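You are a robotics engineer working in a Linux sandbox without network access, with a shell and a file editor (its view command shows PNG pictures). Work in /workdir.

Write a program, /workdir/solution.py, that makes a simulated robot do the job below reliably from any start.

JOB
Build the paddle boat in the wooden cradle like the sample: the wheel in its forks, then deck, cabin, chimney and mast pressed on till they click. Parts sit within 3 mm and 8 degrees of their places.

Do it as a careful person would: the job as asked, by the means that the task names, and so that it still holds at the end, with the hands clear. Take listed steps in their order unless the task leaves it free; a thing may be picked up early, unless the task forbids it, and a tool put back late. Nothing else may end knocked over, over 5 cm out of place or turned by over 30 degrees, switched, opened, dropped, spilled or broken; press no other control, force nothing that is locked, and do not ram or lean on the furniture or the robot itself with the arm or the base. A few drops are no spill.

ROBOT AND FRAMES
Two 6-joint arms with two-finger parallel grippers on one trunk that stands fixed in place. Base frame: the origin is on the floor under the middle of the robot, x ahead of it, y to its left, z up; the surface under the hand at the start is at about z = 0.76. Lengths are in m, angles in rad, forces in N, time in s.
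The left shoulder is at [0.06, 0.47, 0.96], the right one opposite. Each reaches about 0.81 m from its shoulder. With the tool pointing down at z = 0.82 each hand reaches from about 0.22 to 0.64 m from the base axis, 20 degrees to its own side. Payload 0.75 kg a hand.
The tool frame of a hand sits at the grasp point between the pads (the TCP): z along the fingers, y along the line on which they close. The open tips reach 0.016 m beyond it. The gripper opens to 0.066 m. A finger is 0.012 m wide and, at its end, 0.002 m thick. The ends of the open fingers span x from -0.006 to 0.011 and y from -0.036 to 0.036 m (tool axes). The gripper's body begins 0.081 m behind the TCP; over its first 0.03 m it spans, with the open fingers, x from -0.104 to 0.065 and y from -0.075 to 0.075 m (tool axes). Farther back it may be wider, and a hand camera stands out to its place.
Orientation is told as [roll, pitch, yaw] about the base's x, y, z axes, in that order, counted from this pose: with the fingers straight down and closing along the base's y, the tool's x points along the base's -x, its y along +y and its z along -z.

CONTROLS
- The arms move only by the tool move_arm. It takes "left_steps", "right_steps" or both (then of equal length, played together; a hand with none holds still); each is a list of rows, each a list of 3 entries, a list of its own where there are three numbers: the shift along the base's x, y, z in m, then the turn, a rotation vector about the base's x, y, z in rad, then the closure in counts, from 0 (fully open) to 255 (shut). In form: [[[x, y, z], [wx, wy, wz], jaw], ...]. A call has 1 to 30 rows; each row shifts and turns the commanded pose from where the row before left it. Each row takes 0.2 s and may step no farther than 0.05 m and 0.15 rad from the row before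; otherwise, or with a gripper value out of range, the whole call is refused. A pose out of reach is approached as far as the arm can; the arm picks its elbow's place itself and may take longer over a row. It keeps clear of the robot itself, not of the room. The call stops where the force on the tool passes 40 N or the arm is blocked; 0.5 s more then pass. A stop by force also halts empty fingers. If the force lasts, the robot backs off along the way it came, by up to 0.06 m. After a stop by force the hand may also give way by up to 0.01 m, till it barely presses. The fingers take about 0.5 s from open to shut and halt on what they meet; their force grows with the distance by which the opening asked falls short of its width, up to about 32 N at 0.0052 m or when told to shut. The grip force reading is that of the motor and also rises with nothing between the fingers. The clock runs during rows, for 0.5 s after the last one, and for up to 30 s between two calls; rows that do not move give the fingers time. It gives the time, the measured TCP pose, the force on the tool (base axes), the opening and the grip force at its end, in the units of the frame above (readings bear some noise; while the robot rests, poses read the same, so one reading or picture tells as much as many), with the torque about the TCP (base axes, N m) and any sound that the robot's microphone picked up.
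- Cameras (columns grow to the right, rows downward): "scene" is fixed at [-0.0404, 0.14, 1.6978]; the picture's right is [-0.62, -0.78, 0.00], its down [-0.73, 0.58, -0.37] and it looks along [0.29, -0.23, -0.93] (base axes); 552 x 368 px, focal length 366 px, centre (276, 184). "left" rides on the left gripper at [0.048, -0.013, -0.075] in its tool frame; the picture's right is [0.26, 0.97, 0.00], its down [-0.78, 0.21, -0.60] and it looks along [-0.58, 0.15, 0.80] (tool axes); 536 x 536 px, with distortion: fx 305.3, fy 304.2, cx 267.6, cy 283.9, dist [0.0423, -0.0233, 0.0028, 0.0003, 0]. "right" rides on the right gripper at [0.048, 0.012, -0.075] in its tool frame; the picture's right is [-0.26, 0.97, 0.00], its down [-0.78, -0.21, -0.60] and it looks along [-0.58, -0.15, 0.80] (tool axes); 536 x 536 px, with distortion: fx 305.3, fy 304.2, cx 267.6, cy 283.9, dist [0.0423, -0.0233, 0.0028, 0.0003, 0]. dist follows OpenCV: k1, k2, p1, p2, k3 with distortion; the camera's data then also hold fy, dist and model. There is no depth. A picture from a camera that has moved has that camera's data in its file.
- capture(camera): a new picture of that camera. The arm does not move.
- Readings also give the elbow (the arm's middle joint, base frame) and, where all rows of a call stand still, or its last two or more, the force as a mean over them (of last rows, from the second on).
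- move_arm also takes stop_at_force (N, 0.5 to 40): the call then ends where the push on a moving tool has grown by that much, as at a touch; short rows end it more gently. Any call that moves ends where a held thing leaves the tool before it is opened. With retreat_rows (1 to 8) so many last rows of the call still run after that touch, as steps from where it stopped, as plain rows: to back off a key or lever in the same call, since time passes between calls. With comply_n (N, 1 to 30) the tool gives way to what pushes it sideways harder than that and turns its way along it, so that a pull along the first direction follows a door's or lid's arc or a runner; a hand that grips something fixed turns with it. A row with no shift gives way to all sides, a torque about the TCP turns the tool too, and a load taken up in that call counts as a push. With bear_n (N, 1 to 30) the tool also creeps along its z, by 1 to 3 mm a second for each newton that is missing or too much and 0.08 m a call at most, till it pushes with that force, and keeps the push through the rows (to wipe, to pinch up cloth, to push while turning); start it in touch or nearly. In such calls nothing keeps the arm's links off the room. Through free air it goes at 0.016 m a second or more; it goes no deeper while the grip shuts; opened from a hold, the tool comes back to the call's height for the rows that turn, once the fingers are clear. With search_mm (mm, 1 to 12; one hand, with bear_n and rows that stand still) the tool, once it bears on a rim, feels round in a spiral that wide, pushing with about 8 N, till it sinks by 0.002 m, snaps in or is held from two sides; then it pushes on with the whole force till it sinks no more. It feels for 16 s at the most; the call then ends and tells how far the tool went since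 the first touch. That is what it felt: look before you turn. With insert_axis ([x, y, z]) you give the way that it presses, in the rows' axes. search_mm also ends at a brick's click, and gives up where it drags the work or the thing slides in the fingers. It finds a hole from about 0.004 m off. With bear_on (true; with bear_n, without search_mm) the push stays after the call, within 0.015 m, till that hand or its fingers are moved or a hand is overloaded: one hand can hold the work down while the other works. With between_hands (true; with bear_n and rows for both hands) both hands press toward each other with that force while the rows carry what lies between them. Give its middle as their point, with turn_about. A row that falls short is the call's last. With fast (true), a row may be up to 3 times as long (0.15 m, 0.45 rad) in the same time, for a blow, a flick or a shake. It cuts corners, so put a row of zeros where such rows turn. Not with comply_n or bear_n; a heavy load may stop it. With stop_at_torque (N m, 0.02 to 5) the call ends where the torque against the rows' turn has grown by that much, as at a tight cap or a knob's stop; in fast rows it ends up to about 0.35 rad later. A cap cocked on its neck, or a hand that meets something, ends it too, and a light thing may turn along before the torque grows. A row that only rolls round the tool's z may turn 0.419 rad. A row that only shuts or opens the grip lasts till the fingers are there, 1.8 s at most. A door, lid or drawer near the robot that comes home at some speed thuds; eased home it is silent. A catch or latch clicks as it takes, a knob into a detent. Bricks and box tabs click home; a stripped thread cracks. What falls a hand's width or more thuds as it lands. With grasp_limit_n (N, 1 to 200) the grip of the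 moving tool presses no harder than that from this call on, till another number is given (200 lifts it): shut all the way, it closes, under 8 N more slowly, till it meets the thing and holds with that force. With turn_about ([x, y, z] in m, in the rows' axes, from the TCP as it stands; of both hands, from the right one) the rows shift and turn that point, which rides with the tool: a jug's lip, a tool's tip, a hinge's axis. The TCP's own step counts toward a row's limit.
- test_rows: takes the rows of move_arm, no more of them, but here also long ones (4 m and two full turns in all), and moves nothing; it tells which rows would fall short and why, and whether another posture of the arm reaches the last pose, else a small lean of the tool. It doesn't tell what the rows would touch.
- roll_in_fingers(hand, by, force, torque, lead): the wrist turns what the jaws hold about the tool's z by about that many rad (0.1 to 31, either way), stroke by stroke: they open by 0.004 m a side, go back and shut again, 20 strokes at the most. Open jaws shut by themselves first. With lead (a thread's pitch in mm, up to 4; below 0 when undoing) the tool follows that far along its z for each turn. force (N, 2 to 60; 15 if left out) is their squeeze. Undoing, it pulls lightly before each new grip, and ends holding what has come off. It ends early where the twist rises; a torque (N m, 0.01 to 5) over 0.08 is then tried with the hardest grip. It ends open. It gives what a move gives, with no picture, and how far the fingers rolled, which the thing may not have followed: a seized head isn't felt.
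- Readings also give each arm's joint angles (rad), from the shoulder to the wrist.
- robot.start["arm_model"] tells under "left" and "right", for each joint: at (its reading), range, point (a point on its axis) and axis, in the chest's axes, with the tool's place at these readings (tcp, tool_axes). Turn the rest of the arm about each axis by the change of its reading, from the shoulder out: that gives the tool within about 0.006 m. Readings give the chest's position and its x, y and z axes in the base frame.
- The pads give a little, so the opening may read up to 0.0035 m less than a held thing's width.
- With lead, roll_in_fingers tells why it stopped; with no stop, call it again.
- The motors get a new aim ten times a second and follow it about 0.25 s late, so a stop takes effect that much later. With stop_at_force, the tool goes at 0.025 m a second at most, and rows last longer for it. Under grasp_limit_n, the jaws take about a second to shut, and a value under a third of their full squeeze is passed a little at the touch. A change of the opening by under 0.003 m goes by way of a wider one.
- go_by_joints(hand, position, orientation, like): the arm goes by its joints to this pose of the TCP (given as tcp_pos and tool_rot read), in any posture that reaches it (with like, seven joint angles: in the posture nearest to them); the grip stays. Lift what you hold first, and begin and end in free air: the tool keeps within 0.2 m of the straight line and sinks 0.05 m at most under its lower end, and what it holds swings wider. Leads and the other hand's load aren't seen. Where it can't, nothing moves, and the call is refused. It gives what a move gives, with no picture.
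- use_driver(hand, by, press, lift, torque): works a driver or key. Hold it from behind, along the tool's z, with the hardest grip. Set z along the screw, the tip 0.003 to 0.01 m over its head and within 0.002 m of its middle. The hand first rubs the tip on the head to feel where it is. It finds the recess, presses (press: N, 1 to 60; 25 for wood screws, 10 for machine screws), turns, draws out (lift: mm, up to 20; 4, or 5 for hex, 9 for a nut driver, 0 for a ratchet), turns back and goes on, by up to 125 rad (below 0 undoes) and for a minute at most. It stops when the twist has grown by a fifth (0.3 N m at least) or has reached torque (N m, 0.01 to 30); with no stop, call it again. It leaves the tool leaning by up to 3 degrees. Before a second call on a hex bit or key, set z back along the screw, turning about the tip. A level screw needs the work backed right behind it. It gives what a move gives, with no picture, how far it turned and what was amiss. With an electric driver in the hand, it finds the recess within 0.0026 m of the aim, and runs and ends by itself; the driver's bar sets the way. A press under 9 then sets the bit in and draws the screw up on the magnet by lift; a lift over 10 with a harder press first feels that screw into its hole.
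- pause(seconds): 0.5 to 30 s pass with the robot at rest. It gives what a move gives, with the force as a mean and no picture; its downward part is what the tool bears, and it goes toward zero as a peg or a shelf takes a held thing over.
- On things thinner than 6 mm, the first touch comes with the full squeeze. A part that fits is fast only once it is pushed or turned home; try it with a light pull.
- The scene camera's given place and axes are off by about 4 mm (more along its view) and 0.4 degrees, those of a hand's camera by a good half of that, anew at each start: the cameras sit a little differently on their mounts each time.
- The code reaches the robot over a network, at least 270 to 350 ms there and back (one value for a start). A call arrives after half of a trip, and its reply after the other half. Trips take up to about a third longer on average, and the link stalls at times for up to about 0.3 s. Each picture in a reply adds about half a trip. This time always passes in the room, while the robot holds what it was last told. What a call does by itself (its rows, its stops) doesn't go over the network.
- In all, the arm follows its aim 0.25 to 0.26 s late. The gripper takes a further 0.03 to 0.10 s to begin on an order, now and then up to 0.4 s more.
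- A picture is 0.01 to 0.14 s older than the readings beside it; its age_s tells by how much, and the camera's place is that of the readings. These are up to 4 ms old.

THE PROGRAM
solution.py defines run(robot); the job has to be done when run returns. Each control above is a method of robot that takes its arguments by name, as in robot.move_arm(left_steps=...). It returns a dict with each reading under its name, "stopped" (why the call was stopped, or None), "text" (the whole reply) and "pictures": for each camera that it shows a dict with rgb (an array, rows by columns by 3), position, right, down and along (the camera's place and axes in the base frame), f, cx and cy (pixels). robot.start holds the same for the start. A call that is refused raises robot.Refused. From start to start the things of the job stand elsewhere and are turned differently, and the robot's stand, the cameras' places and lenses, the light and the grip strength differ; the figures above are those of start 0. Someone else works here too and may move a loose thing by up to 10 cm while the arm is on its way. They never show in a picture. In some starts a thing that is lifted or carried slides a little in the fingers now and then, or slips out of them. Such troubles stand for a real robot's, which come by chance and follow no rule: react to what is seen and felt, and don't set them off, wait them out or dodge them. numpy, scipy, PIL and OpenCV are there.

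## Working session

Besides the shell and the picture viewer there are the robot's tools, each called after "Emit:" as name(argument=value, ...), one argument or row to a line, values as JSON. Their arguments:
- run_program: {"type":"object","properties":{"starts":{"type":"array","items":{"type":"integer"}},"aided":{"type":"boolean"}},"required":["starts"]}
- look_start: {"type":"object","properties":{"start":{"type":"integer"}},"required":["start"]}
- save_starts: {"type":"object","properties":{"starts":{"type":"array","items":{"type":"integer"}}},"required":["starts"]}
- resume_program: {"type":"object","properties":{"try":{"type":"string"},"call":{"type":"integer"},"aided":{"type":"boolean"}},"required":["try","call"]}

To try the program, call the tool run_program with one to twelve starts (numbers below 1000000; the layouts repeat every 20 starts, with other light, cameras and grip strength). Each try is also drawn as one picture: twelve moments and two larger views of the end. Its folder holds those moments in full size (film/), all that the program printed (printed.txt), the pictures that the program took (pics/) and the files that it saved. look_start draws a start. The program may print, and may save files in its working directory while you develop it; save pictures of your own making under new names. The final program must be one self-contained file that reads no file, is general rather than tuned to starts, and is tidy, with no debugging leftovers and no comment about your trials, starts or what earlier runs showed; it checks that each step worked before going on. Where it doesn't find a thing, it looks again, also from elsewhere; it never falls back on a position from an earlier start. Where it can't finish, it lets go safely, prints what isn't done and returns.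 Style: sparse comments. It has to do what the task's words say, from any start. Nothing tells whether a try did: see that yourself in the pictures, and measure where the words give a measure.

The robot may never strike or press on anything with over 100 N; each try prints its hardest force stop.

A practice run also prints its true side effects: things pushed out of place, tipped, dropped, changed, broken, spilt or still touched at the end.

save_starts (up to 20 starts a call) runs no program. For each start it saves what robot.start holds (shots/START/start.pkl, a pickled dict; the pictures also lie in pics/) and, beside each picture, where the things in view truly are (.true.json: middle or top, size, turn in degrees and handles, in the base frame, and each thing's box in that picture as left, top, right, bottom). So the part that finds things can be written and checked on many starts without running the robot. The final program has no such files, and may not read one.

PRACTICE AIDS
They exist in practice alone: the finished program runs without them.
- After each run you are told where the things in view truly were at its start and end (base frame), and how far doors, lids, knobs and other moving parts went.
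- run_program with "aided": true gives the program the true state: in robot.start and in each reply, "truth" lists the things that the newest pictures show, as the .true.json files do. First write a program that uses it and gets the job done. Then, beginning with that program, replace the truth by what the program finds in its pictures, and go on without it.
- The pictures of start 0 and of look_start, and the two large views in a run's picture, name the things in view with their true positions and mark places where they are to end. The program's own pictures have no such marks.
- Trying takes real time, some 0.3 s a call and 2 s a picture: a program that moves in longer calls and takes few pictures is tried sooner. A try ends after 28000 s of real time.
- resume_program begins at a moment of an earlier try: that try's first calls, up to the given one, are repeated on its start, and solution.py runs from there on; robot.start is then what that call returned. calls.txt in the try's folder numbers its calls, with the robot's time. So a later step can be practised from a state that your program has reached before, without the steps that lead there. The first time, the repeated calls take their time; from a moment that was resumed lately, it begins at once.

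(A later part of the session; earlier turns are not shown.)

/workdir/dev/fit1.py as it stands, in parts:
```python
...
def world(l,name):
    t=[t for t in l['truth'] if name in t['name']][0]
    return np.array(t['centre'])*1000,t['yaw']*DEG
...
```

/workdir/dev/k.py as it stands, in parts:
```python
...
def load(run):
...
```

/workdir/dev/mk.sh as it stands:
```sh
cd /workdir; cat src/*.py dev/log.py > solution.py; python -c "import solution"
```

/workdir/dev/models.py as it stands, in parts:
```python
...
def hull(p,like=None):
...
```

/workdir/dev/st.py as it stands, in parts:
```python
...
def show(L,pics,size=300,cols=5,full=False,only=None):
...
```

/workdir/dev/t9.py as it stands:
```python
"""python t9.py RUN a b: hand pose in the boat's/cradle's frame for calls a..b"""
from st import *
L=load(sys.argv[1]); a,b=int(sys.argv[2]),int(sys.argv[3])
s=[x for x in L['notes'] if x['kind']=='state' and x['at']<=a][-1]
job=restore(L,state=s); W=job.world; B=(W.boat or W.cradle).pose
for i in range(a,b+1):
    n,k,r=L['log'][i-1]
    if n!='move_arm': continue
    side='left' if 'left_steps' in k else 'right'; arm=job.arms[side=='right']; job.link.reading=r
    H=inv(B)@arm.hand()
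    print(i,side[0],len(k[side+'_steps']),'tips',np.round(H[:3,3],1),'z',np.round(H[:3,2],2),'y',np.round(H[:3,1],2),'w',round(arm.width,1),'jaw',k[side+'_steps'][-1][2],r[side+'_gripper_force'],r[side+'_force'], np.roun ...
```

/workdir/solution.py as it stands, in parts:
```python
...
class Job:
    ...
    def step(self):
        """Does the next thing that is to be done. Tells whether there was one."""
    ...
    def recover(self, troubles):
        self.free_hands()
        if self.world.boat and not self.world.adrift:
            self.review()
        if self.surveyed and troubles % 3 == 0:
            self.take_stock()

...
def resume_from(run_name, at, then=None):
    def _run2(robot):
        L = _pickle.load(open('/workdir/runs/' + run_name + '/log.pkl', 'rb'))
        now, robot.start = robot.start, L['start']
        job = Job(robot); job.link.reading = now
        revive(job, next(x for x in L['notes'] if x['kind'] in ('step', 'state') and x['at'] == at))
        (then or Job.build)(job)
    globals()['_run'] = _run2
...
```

```bash
cd /workdir/dev; cat ../runs/035_start11/dbg.txt; python st.py 035_start11 "range(0,12)" 330 6 full
```

```text
[8/4] cabin left 3.3
[15/6]   at grip 0 [2.  0.4 0.8 0.  0.1 0.4]
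[18/7] !! the cabin is not in the fingers as it was
[29/9]   seat [-0.7 -0.2  0.2 -0.3  0.2  0. ] 0.86 539
[29/9]   review deck 0.95 375
[34/11] cabin left left True 0.9
[43/13]   at grip 0 [ 0.9 -0.2 -0.8 -0.   0.4  0.4]
[48/15]   look 11.27
[51/16]   look 1.02
[52/16]   down [ 0.3 -0.1  0.6] [-3.4, 4.2, 4.7] 4
[53/16]   heard snap
[53/16]   down [-0.1  0.  -0. ] [2.6, -3.7, 0.9] 8
[58/18]   seat [-1.1 -0.9  0.5 -0.4  0.   0.2] 0.77 849
[58/18]   cabin sits [   0.1    0.2   -0.2    0.2    1.1 -179.4] 0.88 snaps 2 pops 0
```

View /workdir/pics/z.png

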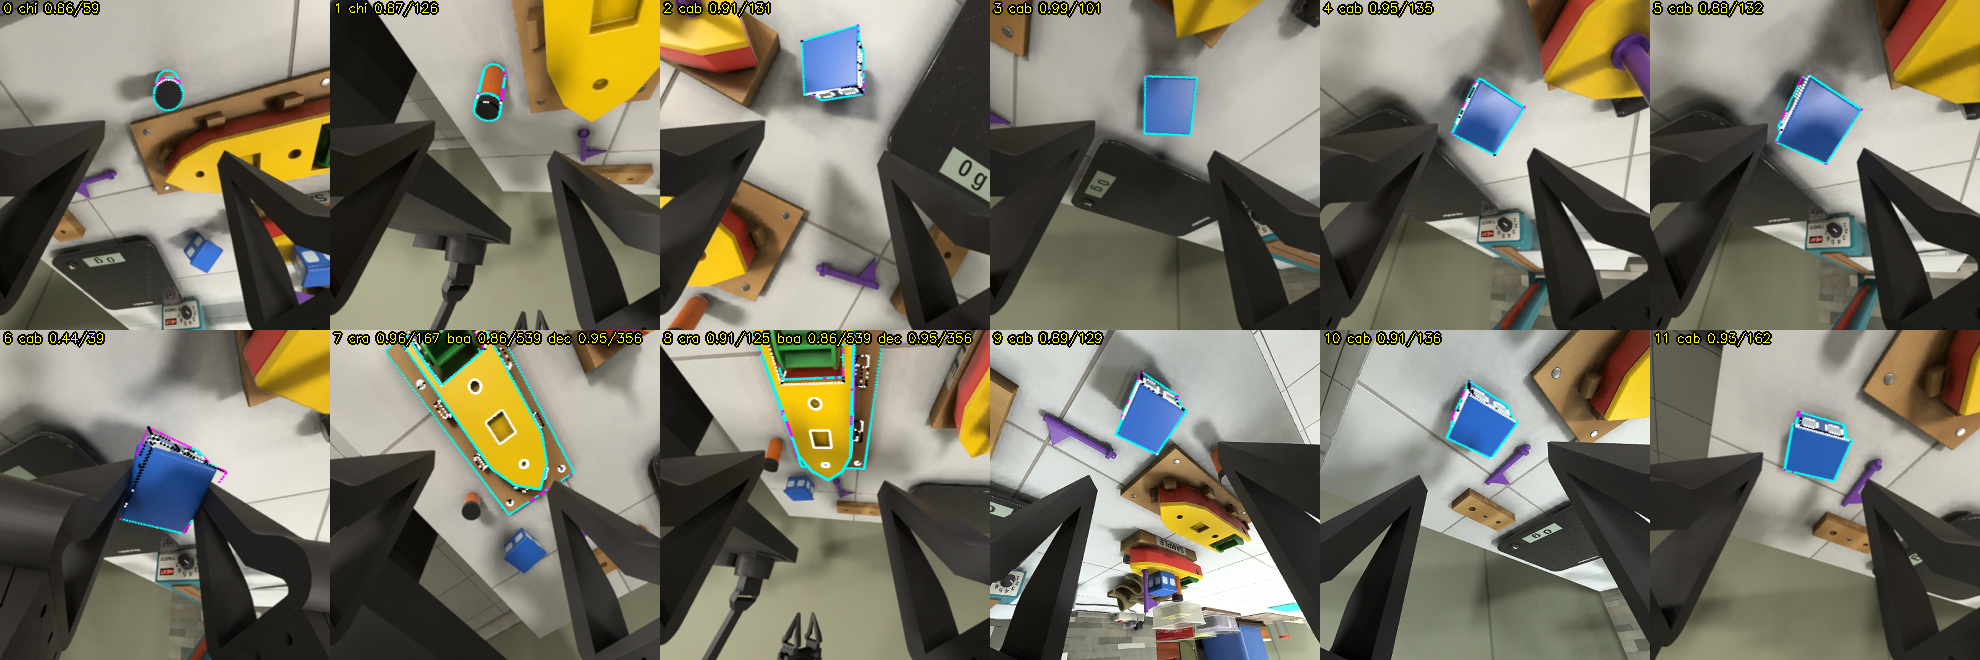

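```bash
cd /workdir; sh dev/mk.sh; cat >> solution.py <<'EOF'
def _few(job):
    for _ in range(4):
        try:
            job.step()
        except Trouble as why:
            print(why); job.recover(1)
        if job.world.hull.in_place: break
resume_from('034_start103', 59, _few)
EOF
```

```text
(no output)
```

Emit:
resume_program(
  try="034_start103",
  call=59,
)

```text
start 103: the program ran to its end; ended at 281 s after 52 calls; force stops 0; side effects: none; picture: runs/036_start103/film.png
truly, at the start (base frame, m): red hull middle [0.369, 0.31, 0.774], turned 168.0 degrees; green paddle wheel middle [0.32, 0.146, 0.779], turned -71.0 degrees; yellow deck middle [0.285, -0.199, 0.766], turned -90.0 degrees; blue cabin middle [0.399, -0.274, 0.778], turned 35.0 degrees; orange chimney middle [0.369, 0.055, 0.792], turned -83.0 degrees; purple mast middle [0.428, -0.016, 0.77], turned 0.0 degrees; glued sample boat middle [0.502, 0.076, 0.817], turned -90.0 degrees; kitchen scale tare button middle [0.519, -0.255, 0.779], slid to -0.0 (shut 0.0, open 0.002); kitchen scale middle [0.605, -0.2, 0.769], turned -90.0 degrees; marker pen middle [0.555, 0.1, 0.769], turned -78.0 degrees
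truly, at the end (base frame, m): red hull middle [0.376, 0.014, 0.784], turned -90.0 degrees; green paddle wheel middle [0.32, 0.146, 0.779], turned -71.0 degrees; yellow deck middle [0.285, -0.199, 0.766], turned -90.0 degrees; blue cabin middle [0.399, -0.274, 0.778], turned 35.0 degrees; orange chimney middle [0.429, 0.212, 0.769], turned -73.0 degrees; purple mast middle [0.417, -0.136, 0.764], turned -32.0 degrees; glued sample boat middle [0.502, 0.076, 0.817], turned -90.0 degrees; marker pen middle [0.555, 0.1, 0.769], turned -78.0 degrees; kitchen scale tare button middle [0.519, -0.255, 0.779], slid to -0.0 (shut 0.0, open 0.002); kitchen scale middle [0.605, -0.2, 0.769], turned -90.0 degrees; olive towel middle [0.695, 0.199, 0.781]; sealer timer middle [0.727, -0.117, 0.79], turned to -51.4 degrees (shut -120.0, open 120.0)
truly, parts that move: kitchen scale tare button slides from 0 (shut) to 2 (open) mm: -0 at the start, -0 to -0 on the way, -0 at the end; sealer timer turns from -120 (shut) to 120 (open) degrees: -51.4 at the start, -51.4 to -51.4 on the way, -51.4 at the end; tool cupboard door turns from 0 (shut) to 108 (open) degrees: 0 at the start, 0 to 0 on the way, 0 at the end; top stock drawer slides from 0 (shut) to 475 (open) mm: 0 at the start, 0 to 0 on the way, 0 at the end; second stock drawer slides from 0 (shut) to 475 (open) mm: 0 at the start, 0 to 0 on the way, 0 at the end
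the mast is not in the fingers as it was
calls 52 pictures 15 real 122 cpu 19
```

```bash
cd /workdir; sh dev/mk.sh; echo "resume_from('034_start103', 257)" >> solution.py
```

```text
(no output)
```

Emit:
resume_program(
  try="034_start103",
  call=257,
)

```text
start 103: the program ran to its end; ended at 1261 s after 265 calls; force stops 2, the hardest at 40 N; side effects: none; picture: runs/037_start103/film.png
truly, at the start (base frame, m): red hull middle [0.369, 0.31, 0.774], turned 168.0 degrees; green paddle wheel middle [0.32, 0.146, 0.779], turned -71.0 degrees; yellow deck middle [0.285, -0.199, 0.766], turned -90.0 degrees; blue cabin middle [0.399, -0.274, 0.778], turned 35.0 degrees; orange chimney middle [0.369, 0.055, 0.792], turned -83.0 degrees; purple mast middle [0.428, -0.016, 0.77], turned 0.0 degrees; glued sample boat middle [0.502, 0.076, 0.817], turned -90.0 degrees; kitchen scale tare button middle [0.519, -0.255, 0.779], slid to -0.0 (shut 0.0, open 0.002); kitchen scale middle [0.605, -0.2, 0.769], turned -90.0 degrees; marker pen middle [0.555, 0.1, 0.769], turned -78.0 degrees
truly, at the end (base frame, m): red hull middle [0.375, 0.015, 0.784], turned -90.0 degrees; green paddle wheel middle [0.375, 0.078, 0.791], turned -90.0 degrees; yellow deck middle [0.375, 0.015, 0.798], turned -90.0 degrees; blue cabin middle [0.375, 0.004, 0.816], turned 90.0 degrees; orange chimney middle [0.374, 0.04, 0.82], turned -177.0 degrees; purple mast middle [0.375, -0.023, 0.831], turned 89.0 degrees; kitchen scale tare button middle [0.519, -0.255, 0.779], slid to -0.0 (shut 0.0, open 0.002); kitchen scale middle [0.605, -0.2, 0.769], turned -90.0 degrees; glued sample boat middle [0.502, 0.076, 0.817], turned -90.0 degrees
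truly, parts that move: kitchen scale tare button slides from 0 (shut) to 2 (open) mm: -0 at the start, -0 to -0 on the way, -0 at the end; sealer timer turns from -120 (shut) to 120 (open) degrees: -51.4 at the start, -51.4 to -51.4 on the way, -51.4 at the end; tool cupboard door turns from 0 (shut) to 108 (open) degrees: 0 at the start, 0 to 0 on the way, 0 at the end; sealer arm turns from -20 (shut) to 0 (open) degrees: -20 at the start, -20 to -20 on the way, -20 at the end; top stock drawer slides from 0 (shut) to 475 (open) mm: 0 at the start, 0 to 0 on the way, 0 at the end; second stock drawer slides from 0 (shut) to 475 (open) mm: 0 at the start, 0 to 0 on the way, 0 at the end
the arm was stopped: stopped in row 1 (right hand): the force on the tool passed its limit at 40 N (the readings are from after the stop); the commanded pose is now the measured one
the chimney has left its place
the mast is not where it was
the arm was stopped: stopped in row 4 (right hand): the held thing left the tool; the commanded pose is now the measured one
the arm was stopped: stopped in row 1 (right hand): the force on the tool passed its limit at 40 N (the readings are from after the stop); the commanded pose is now the measured one
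The boat is built; 4 of 4 clicks were heard to hold.
calls 265 pictures 70 real 743 cpu 116
```

```bash
cd /workdir; cat runs/036_start103/dbg.txt; echo; cat runs/037_start103/dbg.txt
```

```text
[5/2] mast right 3.4
[13/4]   at grip 1 [-1.6 -1.6  0.9 -0.1  0.1 -0.1]
[16/5] !! the mast is not in the fingers as it was
[28/7] hull left left True 0.9
[37/9]   at grip 0 [-0.3  0.8 -0.1  0.3  0.1 -0.1]
[44/12]   look 6.74
[46/13]   look 0.75
[47/13]   down [ 0.5 -0.6  0.5] [-7.6, 9.0, 7.3] 4
[52/15]   hull sits [ 0.4  0.5  0.  -0.4  0.1 -0.1] 0.92 snaps 0 pops 0

[5/2] mast right 4.9
[15/4]   at grip 3 [ 1.8  0.1  1.8  0.   0.3 -0.6]
[16/4] stopped in row 1 (right hand): the force on the tool passed its limit at 40 N (the readings are from after the stop); the commanded pose is now the measured one
[16/4] !! the arm was stopped: stopped in row 1 (right hand): the force on the tool passed its limit at 40 N (the readings are from after the stop); the commanded pose is now the measured one
[23/6]   seat [-0.2 -0.   0.8 -0.1  0.1  1.1] 0.63 659
[23/6]   review deck 0.72 311
[23/6]   review cabin 0.86 265
[23/6]   review chimney 0.15 268
[23/6] !! the chimney has left its place
[27/8]   seat [ 0.2 -0.4  0.2 -0.2  0.1  1. ] 0.86 793
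[27/8]   review deck 0.94 314
[27/8]   review cabin 0.92 326
[27/8] mast right 5.0
[30/9] !! the mast is not where it was
[35/11]   seat [ 0.2 -0.3  0.2 -0.1  0.1  1.1] 0.82 766
[35/11]   review deck 0.83 323
[35/11]   review cabin 0.9 306
[50/18] mast right 5.0
[58/20]   at grip 1 [ 0.8  4.3  1.9  0.4 -0.1  0.1]
[60/20] stopped in row 4 (right hand): the held thing left the tool; the commanded pose is now the measured one
[60/20] !! the arm was stopped: stopped in row 4 (right hand): the held thing left the tool; the commanded pose is now the measured one
[67/22]   seat [ 0.1 -0.2  0.3  0.   0.1  1.1] 0.78 706
[67/22]   review deck 0.8 305
[67/22]   review cabin 0.9 307
[72/24] mast right 7.0
[83/26]   at grip 4 [ 1.7  0.9  1.5 -0.3 -0.1 -0.1]
[84/26] stopped in row 1 (right hand): the force on the tool passed its limit at 40 N (the readings are from after the stop); the commanded pose is now the measured one
[84/26] !! the arm was stopped: stopped in row 1 (right hand): the force on the tool passed its limit at 40 N (the readings are from after the stop); the commanded pose is now the measured one
[91/28]   seat [-0.  -0.1  0.5 -0.1  0.1  1.1] 0.74 679
[91/28]   review deck 0.77 310
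[91/28]   review cabin 0.86 309
[91/28] mast right right False 8.2
[102/30]   at grip 3 [ 0.7  0.1  2.8  0.9 -0.4  0.2]
[105/31]   slid [-4.6 -0.3  1.2  0.1  0.1  0.4] 0.95
[117/34] chimney left right True 9.4
[127/36]   at grip 2 [ 0.7  1.1 -1.4  0.1 -0.3  0.2]
[134/39]   other hand sees [ 1.6 -0.1 -1.4 -2.5 -1.5 -1.3] 0.88 53
[134/39]   depth 0.73 [ 0.  -0.1  0.1]
[136/40]   other hand sees [ 0.1 -2.7  0.7 -1.4 -0.2  0.2] 0.88 53
[136/40]   depth 0.71 [-0.2  2.  -1.1]
[137/40]   taker at [-0.1 -0.4  0.8  0.1 -0.4 -0.2]
[146/43]   watched [-0.1  0.3 -1.5 -0.1  0.4 -0.1] 0.73
[146/43]   look 16.35
[157/45]   watched [-0.1 -0.5  0.5  0.7  0.4  0.1] 0.93
[157/45]   look 1.3
[158/45]   heard snap
[158/45]   down [1.  0.8 0.4] [-8.6, -9.2, 2.6] 4
[164/47]   seat [-0.9  0.5  0.3 -0.4  0.1  0.4] 0.89 828
[164/47]   chimney sits [  0.1  -0.    0.2   0.    0.1 -87.7] 0.9 snaps 5 pops 1
[168/49] mast left right True 6.4
[176/51]   at grip 0 [ 0.5  0.5 -0.5  0.6  0.1 -0.1]
[183/54]   other hand sees [-0.7  1.6  1.   1.6 -1.3  1.1] 0.92 141
[183/54]   depth 0.87 [ 0.1  0.2 -0.3]
[185/55]   other hand sees [-0.2 -0.1 -0.3 -0.1 -0.9  0.1] 0.88 128
[185/55]   depth 0.86 [ 0.   0.1 -0.1]
[186/55]   taker at [-0.6 -0.7 -1.7 -0.2 -0.   0. ]
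[196/58]   watched [-1.  -0.3  3.5  0.7  1.   0.8] 0.89
[196/58]   look 6.88
[207/60]   watched [-0.  -0.1  0.1  0.2  0.1  0.3] 0.92
[207/60]   look 3.03
[212/62]   watched [0.1 0.  0.  0.4 0.1 0.3] 0.9
[212/62]   look 0.66
[213/62]   heard snap
[213/62]   down [0.1 0.5 0.6] [-8.5, -10.8, 4.5] 4
[220/64]   seat [-1.   0.7  0.2 -0.4 -0.1  0.2] 0.9 1056
[220/64]   mast sits [-0.   0.1  0.   0.4 -0.1 -0.9] 0.91 snaps 6 pops 1
[225/65]   fingertips on mast [ 0.5 -0.5  1. ] 1.8
[226/65]   thumb 4 [ 0.2 -0.5  0.7] 5.7
[227/65]   thumb 8 [ 0.  -0.9  0.6] 9.1
[228/65]   thumb 12 [-0.2 -1.2  0.2] 11.8
[229/65]   heard pop
[229/65]   thumb 17 [-0.5 -1.6  0.2] 12.3
[235/66]   fingertips on chimney [ 0.5 -1.2  1.5] 6.8
[236/66]   thumb 4 [ 0.1 -2.8  1.6] 3.2
[237/66]   thumb 8 [-0.1 -2.5  1.3] 7.0
[238/66]   thumb 12 [-0.2 -2.4  1.2] 9.8
[239/66]   thumb 17 [-0.3 -2.3  1.2] 14.8
[240/66]   thumb 23 [-0.8 -2.   1.2] 14.1
[246/67]   fingertips on cabin [-0.8  1.2  3.4] 6.2
[247/67]   thumb 4 [-1.7  1.9  3. ] 5.5
[248/67]   thumb 8 [-2.   2.1  3.1] 5.8
[249/67]   thumb 12 [-2.2  2.4  2.9] 11.2
[250/67]   thumb 17 [-2.3  2.6  2.9] 13.9
[251/67]   thumb 23 [-2.7  2.9  2.8] 12.7
[257/68]   heard pop
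[258/68]   heard snap
[258/68]   fingertips on deck [0.3 0.3 1.5] 5.9
[264/70]   seat [-1.5 -0.1  1.3 -0.1  0.2  0.2] 0.68 871
[264/70]   review deck 0.71 319
[264/70]   review cabin 0.78 267
[264/70]   review chimney 0.89 266
[264/70]   review mast 0.98 274
```

```bash
cd /workdir/dev; python t9.py 037_start103 5 19; python t9.py 037_start103 80 87;  python t9.py 037_start103 252 261; python st.py 037_start103 "[2,3,4,5,24,25,26,29,30,67,68,69]" 330 6 full
```

```text
6 r 14 tips [72.  50.5 50. ] z [-0.3  -0.18 -0.94] y [-0.5   0.87 -0.  ] w 26.5 jaw 151 0.0 [-2.7, -2.1, 3.4] 
8 r 4 tips [63.  46.5 26. ] z [-0.3  -0.17 -0.94] y [-0.51  0.86  0.  ] w 26.5 jaw 151 0.0 [-5.1, -3.9, 2.7] 
10 r 3 tips [54.6 43.8 11.9] z [-0.3  -0.17 -0.94] y [-0.51  0.86  0.01] w 26.5 jaw 151 0.1 [-11.5, -11.6, 2.4] 
11 r 6 tips [52.6 45.3 13. ] z [-0.3  -0.16 -0.94] y [-0.51  0.86  0.02] w 26.5 jaw 151 0.1 [-6.2, -5.0, 0.9] 
12 r 6 tips [54.4 43.2  1.9] z [-0.3  -0.17 -0.94] y [-0.51  0.86  0.  ] w 26.6 jaw 151 0.2 [-5.8, -6.0, 5.5] 
13 r 6 tips [55.4 43.9  1.8] z [-0.3  -0.17 -0.94] y [-0.51  0.86  0.  ] w 26.7 jaw 151 0.1 [-9.8, -8.9, 6.0] 
14 r 6 tips [55.2 43.9  1.7] z [-0.3  -0.17 -0.94] y [-0.5   0.87  0.  ] w 26.7 jaw 151 0.1 [-2.9, -3.7, 6.3] 
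15 r 6 tips [55.6 44.   1.6] z [-0.3  -0.17 -0.94] y [-0.5   0.87 -0.  ] w 27.2 jaw 151 1.5 [-13.4, -13.0, 10.3] 
16 r 5 tips [56.  43.4  1.7] z [-0.29 -0.18 -0.94] y [-0.5   0.87 -0.01] w 13.3 jaw 255 0.1 [4.3, 4.3, -0.3] 
17 r 5 tips [56.7 42.4  1.8] z [-0.29 -0.18 -0.94] y [-0.5   0.87 -0.02] w 27.3 jaw 150 0.2 [-3.3, -3.4, 0.7] 
18 r 6 tips [64.8 52.1 52.7] z [-0.3  -0.17 -0.94] y [-0.5   0.87  0.  ] w 27.3 jaw 150 0.0 [-2.6, -1.6, -6.6] 
19 r 17 tips [410.8 -79.  222.4] z [-0.    0.01 -1.  ] y [-0.87 -0.49 -0.  ] w 66.2 jaw 0 0.0 [9.3, 3.8, 2.3] 
80 r 6 tips [24.5 58.  -7.2] z [-0.34 -0.01 -0.94] y [ 0.16 -0.99 -0.05] w 14.2 jaw 201 0.1 [-1.3, -2.3, 4.8] 
81 r 6 tips [24.7 57.6 -7.3] z [-0.35 -0.01 -0.94] y [ 0.17 -0.98 -0.05] w 14.0 jaw 201 0.3 [-9.0, -10.2, 6.0] 
82 r 6 tips [25.  57.5 -7.3] z [-0.34 -0.01 -0.94] y [ 0.17 -0.98 -0.05] w 14.1 jaw 201 0.8 [-9.3, -10.9, 6.8] 
83 r 6 tips [24.2 58.1 -7.2] z [-0.35 -0.01 -0.94] y [ 0.16 -0.99 -0.05] w 14.0 jaw 201 1.2 [-5.9, -8.9, 9.3] 
84 r 5 tips [23.7 58.  -7.1] z [-0.35 -0.02 -0.94] y [ 0.16 -0.99 -0.04] w 9.5 jaw 255 0.0 [3.5, 3.9, 0.1] 
85 r 5 tips [24.2 60.5 -6.7] z [-0.35 -0.01 -0.94] y [ 0.16 -0.99 -0.05] w 23.5 jaw 164 0.1 [-4.1, -4.8, -0.9] 
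86 r 5 tips [33.5 63.7 45.5] z [-0.37  0.   -0.93] y [ 0.16 -0.98 -0.07] w 23.4 jaw 164 0.0 [12.0, 12.4, -4.6] 
87 r 17 tips [411.2 -84.  221.9] z [ 0.01  0.01 -1.  ] y [-0.88 -0.47 -0.01] w 66.0 jaw 0 0.2 [9.0, 3.9, 2.2] 
252 l 7 tips [ 6.8 -3.8 99.6] z [ 0.43 -0.   -0.9 ] y [-0.01  1.   -0.01] w 0.3 jaw 255 18.5 [-0.9, -1.0, -5.9] 
253 l 16 tips [-389.5  -81.1  221.4] z [ 0.    0.01 -1.  ] y [-0.88  0.47  0.  ] w 65.4 jaw 0 0.0 [8.8, -3.4, 1.4] 
254 r 21 tips [62.4 -3.8 64.8] z [-0.21 -0.   -0.98] y [-0.01  1.   -0.  ] w 0.0 jaw 255 18.6 [-8.0, -10.2, 0.4] 
256 r 6 tips [55.1  6.6 67. ] z [-0.25  0.04 -0.97] y [0.01 1.   0.04] w 0.0 jaw 255 19.0 [3.3, 4.3, 0.4] 
257 r 6 tips [55.4  5.  66.7] z [-0.24  0.04 -0.97] y [0.   1.   0.04] w 0.0 jaw 255 19.1 [0.3, -0.3, -2.6] 
258 r 5 tips [61.9 -0.6 35.3] z [-0.2  -0.   -0.98] y [ 0.  1. -0.] w 0.0 jaw 255 18.6 [-2.6, -3.6, 5.9] 
259 r 6 tips [61.8 -0.  67.8] z [-0.2  -0.   -0.98] y [ 0.  1. -0.] w 0.0 jaw 255 19.4 [-1.9, -1.6, -6.8] 
260 r 21 tips [411.7 -76.5 225.1] z [ 0. -0. -1.] y [-0.87 -0.49 -0.  ] w 65.5 jaw 0 0.1 [8.7, 3.1, 2.5] 
261 l 16 tips [-21.2 -12.7 138.4] z [ 0.21  0.14 -0.97] y [-0.58  0.81 -0.01] w 65.4 jaw 0 0.0 [-7.7, 11.4, -0.9] 
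```

View /workdir/pics/z.png

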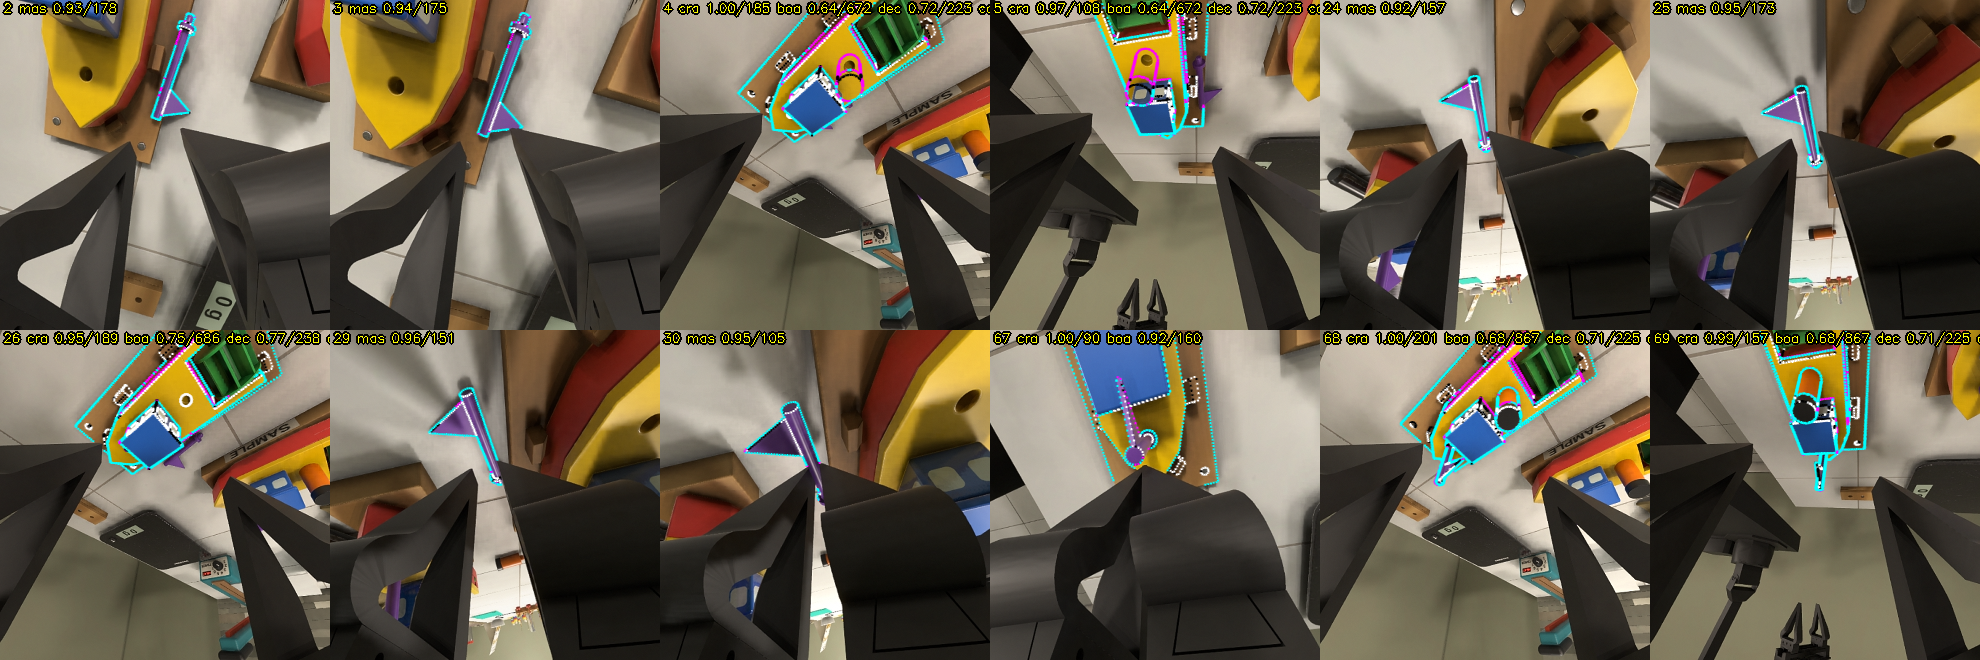

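```bash
cd /workdir/dev; python t9.py 037_start103 0 7; python - <<'EOF'
from st import *
L=load('037_start103')
for i in (14,15,16,17,18,19,20,83,84,85):
    print(i,L['log'][i][2]['text'][:420].replace('\n',' | '))
show(L,[0,1,2,3,6,7,11,12,13,14,15,16],330,6,True)
EOF
```

```text
14 t: 632.8 | left_tcp_pos: [0.2928, 0.4059, 1.0098] | left_tool_rot: [0.031, 0.049, -0.518] | left_force: [2.3, -0.5, 0.1] | left_ft_torque: [0.03, -0.04, 0.03] | left_gripper_width: 0.0659 | left_gripper_force: 0.0 | left_joint angles: [0.302, -0.346, 0.0, 2.094, -0.04, 1.435, -0.211] | left_elbow: [0.0159, 0.4842, 1.2643] | right_tcp_pos: [0.4247, -0.0505, 0.789] | right_tool_rot: [-0.01, 0.379, -1.037] | right_force: [-13.4, -13.0, 10.3]
15 t: 633.9 | left_tcp_pos: [0.2928, 0.406, 1.0099] | left_tool_rot: [0.031, 0.049, -0.518] | left_force: [-0.5, -0.1, 0.2] | left_mean force: [1.97, -1.15, -0.02] | left_ft_torque: [0.02, -0.01, -0.03] | left_gripper_width: 0.0659 | left_gripper_force: 0.1 | left_joint angles: [0.302, -0.346, 0.0, 2.094, -0.04, 1.435, -0.211] | left_elbow: [0.0159, 0.4842, 1.2643] | right_tcp_pos: [0.4241, -0.0509, 0.7892] | right_tool_rot: [-0.016, 0.377, 
16 t: 635.8 | left_tcp_pos: [0.2928, 0.406, 1.0099] | left_tool_rot: [0.031, 0.049, -0.518] | left_force: [0.3, -0.2, -0.2] | left_mean force: [-0.26, 0.07, 0.23] | left_ft_torque: [0.01, 0.03, -0.01] | left_gripper_width: 0.0659 | left_gripper_force: 0.1 | left_joint angles: [0.302, -0.346, 0.0, 2.094, -0.04, 1.435, -0.211] | left_elbow: [0.0159, 0.4842, 1.2643] | right_tcp_pos: [0.4232, -0.0515, 0.7893] | right_tool_rot: [-0.022, 0.377, -1
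17 t: 637.9 | left_tcp_pos: [0.2928, 0.406, 1.0099] | left_tool_rot: [0.031, 0.049, -0.518] | left_force: [-0.5, 0.0, 0.3] | left_ft_torque: [0.03, 0.04, 0.01] | left_gripper_width: 0.0659 | left_gripper_force: 0.0 | left_joint angles: [0.302, -0.346, 0.0, 2.094, -0.04, 1.435, -0.211] | left_elbow: [0.0159, 0.4842, 1.2643] | right_tcp_pos: [0.4326, -0.06, 0.8401] | right_tool_rot: [-0.002, 0.384, -1.028] | right_force: [-2.6, -1.6, -6.6] | rig
18 t: 642.1 | left_tcp_pos: [0.2928, 0.406, 1.0098] | left_tool_rot: [0.031, 0.049, -0.518] | left_force: [0.1, 0.2, 0.9] | left_ft_torque: [0.03, 0.03, 0.0] | left_gripper_width: 0.0659 | left_gripper_force: 0.2 | left_joint angles: [0.302, -0.346, 0.0, 2.094, -0.04, 1.435, -0.211] | left_elbow: [0.0159, 0.4842, 1.2643] | right_tcp_pos: [0.2972, -0.3955, 1.0092] | right_tool_rot: [0.028, 0.003, 0.53] | right_force: [9.3, 3.8, 2.3] | right_ft_
19 t: 646.3 | left_tcp_pos: [0.3682, 0.037, 0.9141] | left_tool_rot: [0.037, -0.208, -0.99] | left_force: [-7.4, 11.8, -0.5] | left_ft_torque: [0.17, 0.21, 0.0] | left_gripper_width: 0.0659 | left_gripper_force: 0.0 | left_joint angles: [0.963, 0.522, 0.0, 1.321, -0.037, 1.091, -0.009] | left_elbow: [0.1753, 0.3042, 1.1899] | right_tcp_pos: [0.2962, -0.3961, 1.0087] | right_tool_rot: [0.028, 0.005, 0.529] | right_force: [7.3, 2.7, 0.1] | right
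20 taken
83 t: 850.4 | left_tcp_pos: [0.2918, 0.4079, 1.0037] | left_tool_rot: [0.03, 0.05, -0.511] | left_force: [-0.4, 0.4, -0.1] | left_mean force: [1.85, -0.91, -0.33] | left_ft_torque: [0.04, 0.06, -0.03] | left_gripper_width: 0.0659 | left_gripper_force: 0.1 | left_joint angles: [0.295, -0.346, 0.0, 2.115, -0.04, 1.415, -0.209] | left_elbow: [0.0127, 0.4829, 1.263] | right_tcp_pos: [0.4347, -0.0139, 0.7813] | right_tool_rot: [-0.033, -0.368, 1.
84 t: 852.6 | left_tcp_pos: [0.2918, 0.4079, 1.0037] | left_tool_rot: [0.03, 0.05, -0.511] | left_force: [-0.3, 0.1, 0.1] | left_mean force: [-0.24, -0.13, 0.19] | left_ft_torque: [0.04, 0.06, 0.05] | left_gripper_width: 0.0659 | left_gripper_force: 0.1 | left_joint angles: [0.295, -0.346, 0.0, 2.115, -0.04, 1.415, -0.209] | left_elbow: [0.0127, 0.4829, 1.263] | right_tcp_pos: [0.4371, -0.0144, 0.7817] | right_tool_rot: [-0.04, -0.366, 1.78]
85 t: 854.5 | left_tcp_pos: [0.2919, 0.4079, 1.0037] | left_tool_rot: [0.03, 0.05, -0.511] | left_force: [-0.1, -0.5, 0.4] | left_ft_torque: [0.04, 0.04, 0.0] | left_gripper_width: 0.0659 | left_gripper_force: 0.0 | left_joint angles: [0.295, -0.346, 0.0, 2.115, -0.04, 1.415, -0.209] | left_elbow: [0.0127, 0.4829, 1.263] | right_tcp_pos: [0.44, -0.024, 0.8338] | right_tool_rot: [-0.059, -0.379, 1.791] | right_force: [12.0, 12.4, -4.6] | right_Traceback (most recent call last):
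  File "/workdir/dev/t9.py", line 4, in <module>
    s=[x for x in L['notes'] if x['kind']=='state' and x['at']<=a][-1]
      ~~~~~~~~~~~~~~~~~~~~~~~~~~~~~~~~~~~~~~~~~~~~~~~~~~~~~~~~~~~~^^^^
IndexError: list index out of range
```

View /workdir/pics/z.png

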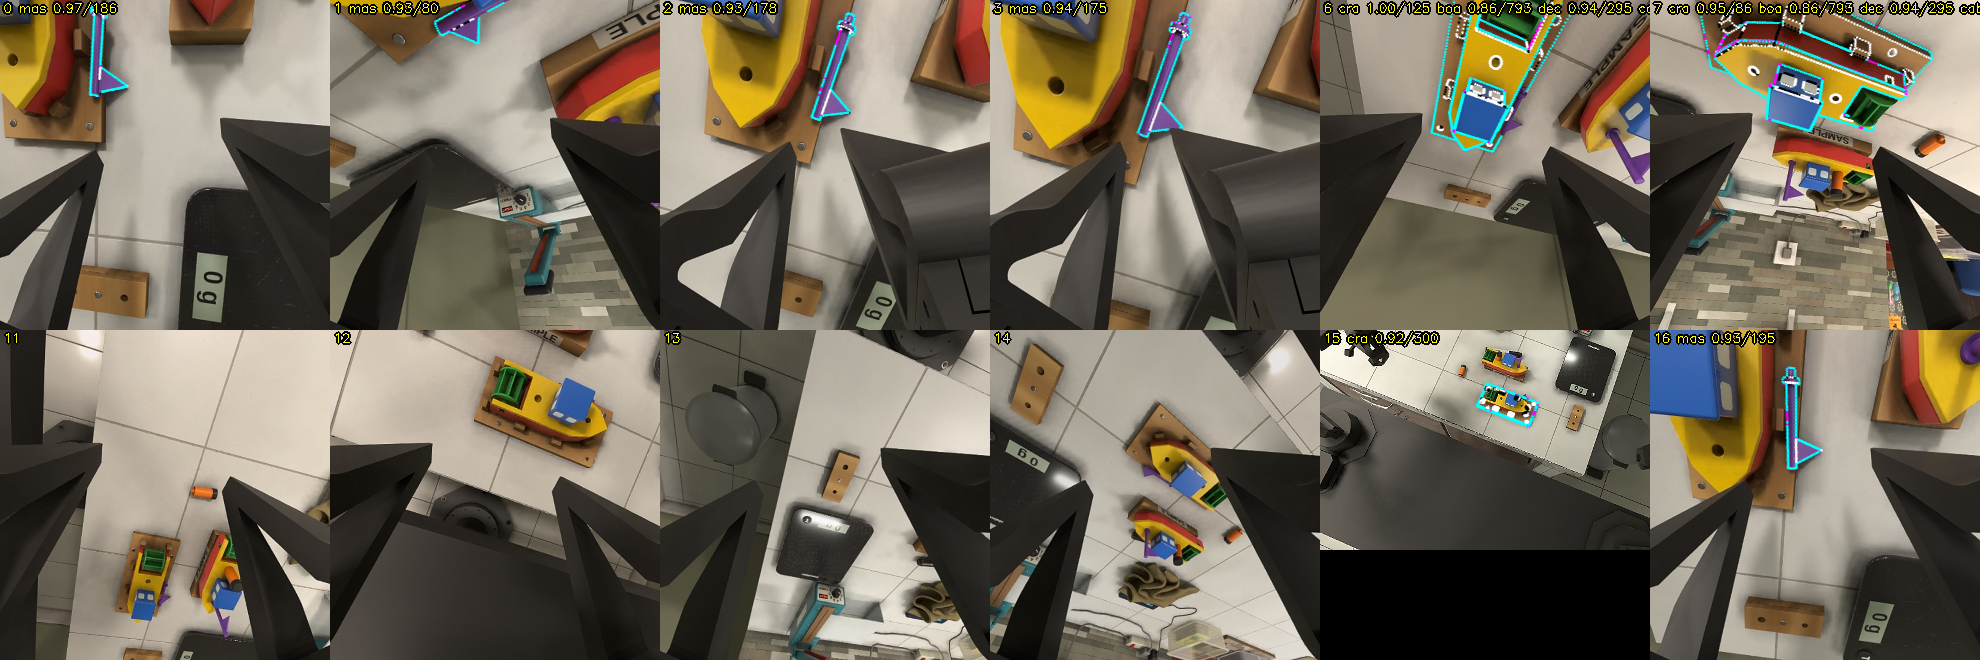

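```bash
cd /workdir; for f in runs/03[234]_*/dbg.txt; do grep -B2 -A2 "heard.*pop" $f | cut -c1-110 | sed "s|^|$(basename $(dirname $f)) |"; done
```

```text
033_start2 [140/51]   heard snap
033_start2 [140/51]   down [-1.2 -0.6  0.7] [-12.4, -14.5, 3.2] 4
033_start2 [142/51]   heard pop
033_start2 [146/53]   seat [-1.1 -0.4  1.4 -0.7 -0.1 -0.2] 0.85 803
033_start2 [146/53]   deck sits [ 0.2 -0.1  0.2  0.1 -0.  -0.1] 0.96 snaps 1 pops 1
034_start103 [201/65]   heard snap
034_start103 [201/65]   down [-0.7  0.1  1. ] [1.4, 2.2, -2.5] 8
034_start103 [202/65]   heard pop
034_start103 [206/67]   seat [ 1.4 -0.7  0.2 -0.1  0.1  0.7] 0.86 783
034_start103 [206/67]   cabin sits [  0.    0.3   0.    0.1  -1.2 179.5] 0.9 snaps 2 pops 1
034_start11 [425/110]   look 8.02
034_start11 [429/111]   look 9.07
034_start11 [435/111]   heard pop
034_start11 [435/111]   down [-0.4  4.4 -5.8] [-2.2, 3.4, 10.2] 4
034_start11 [440/113]   chimney sits [ -2.7   1.3  -6.    2.7   0.7 105.5] 0.26 snaps 2 pops 1
```

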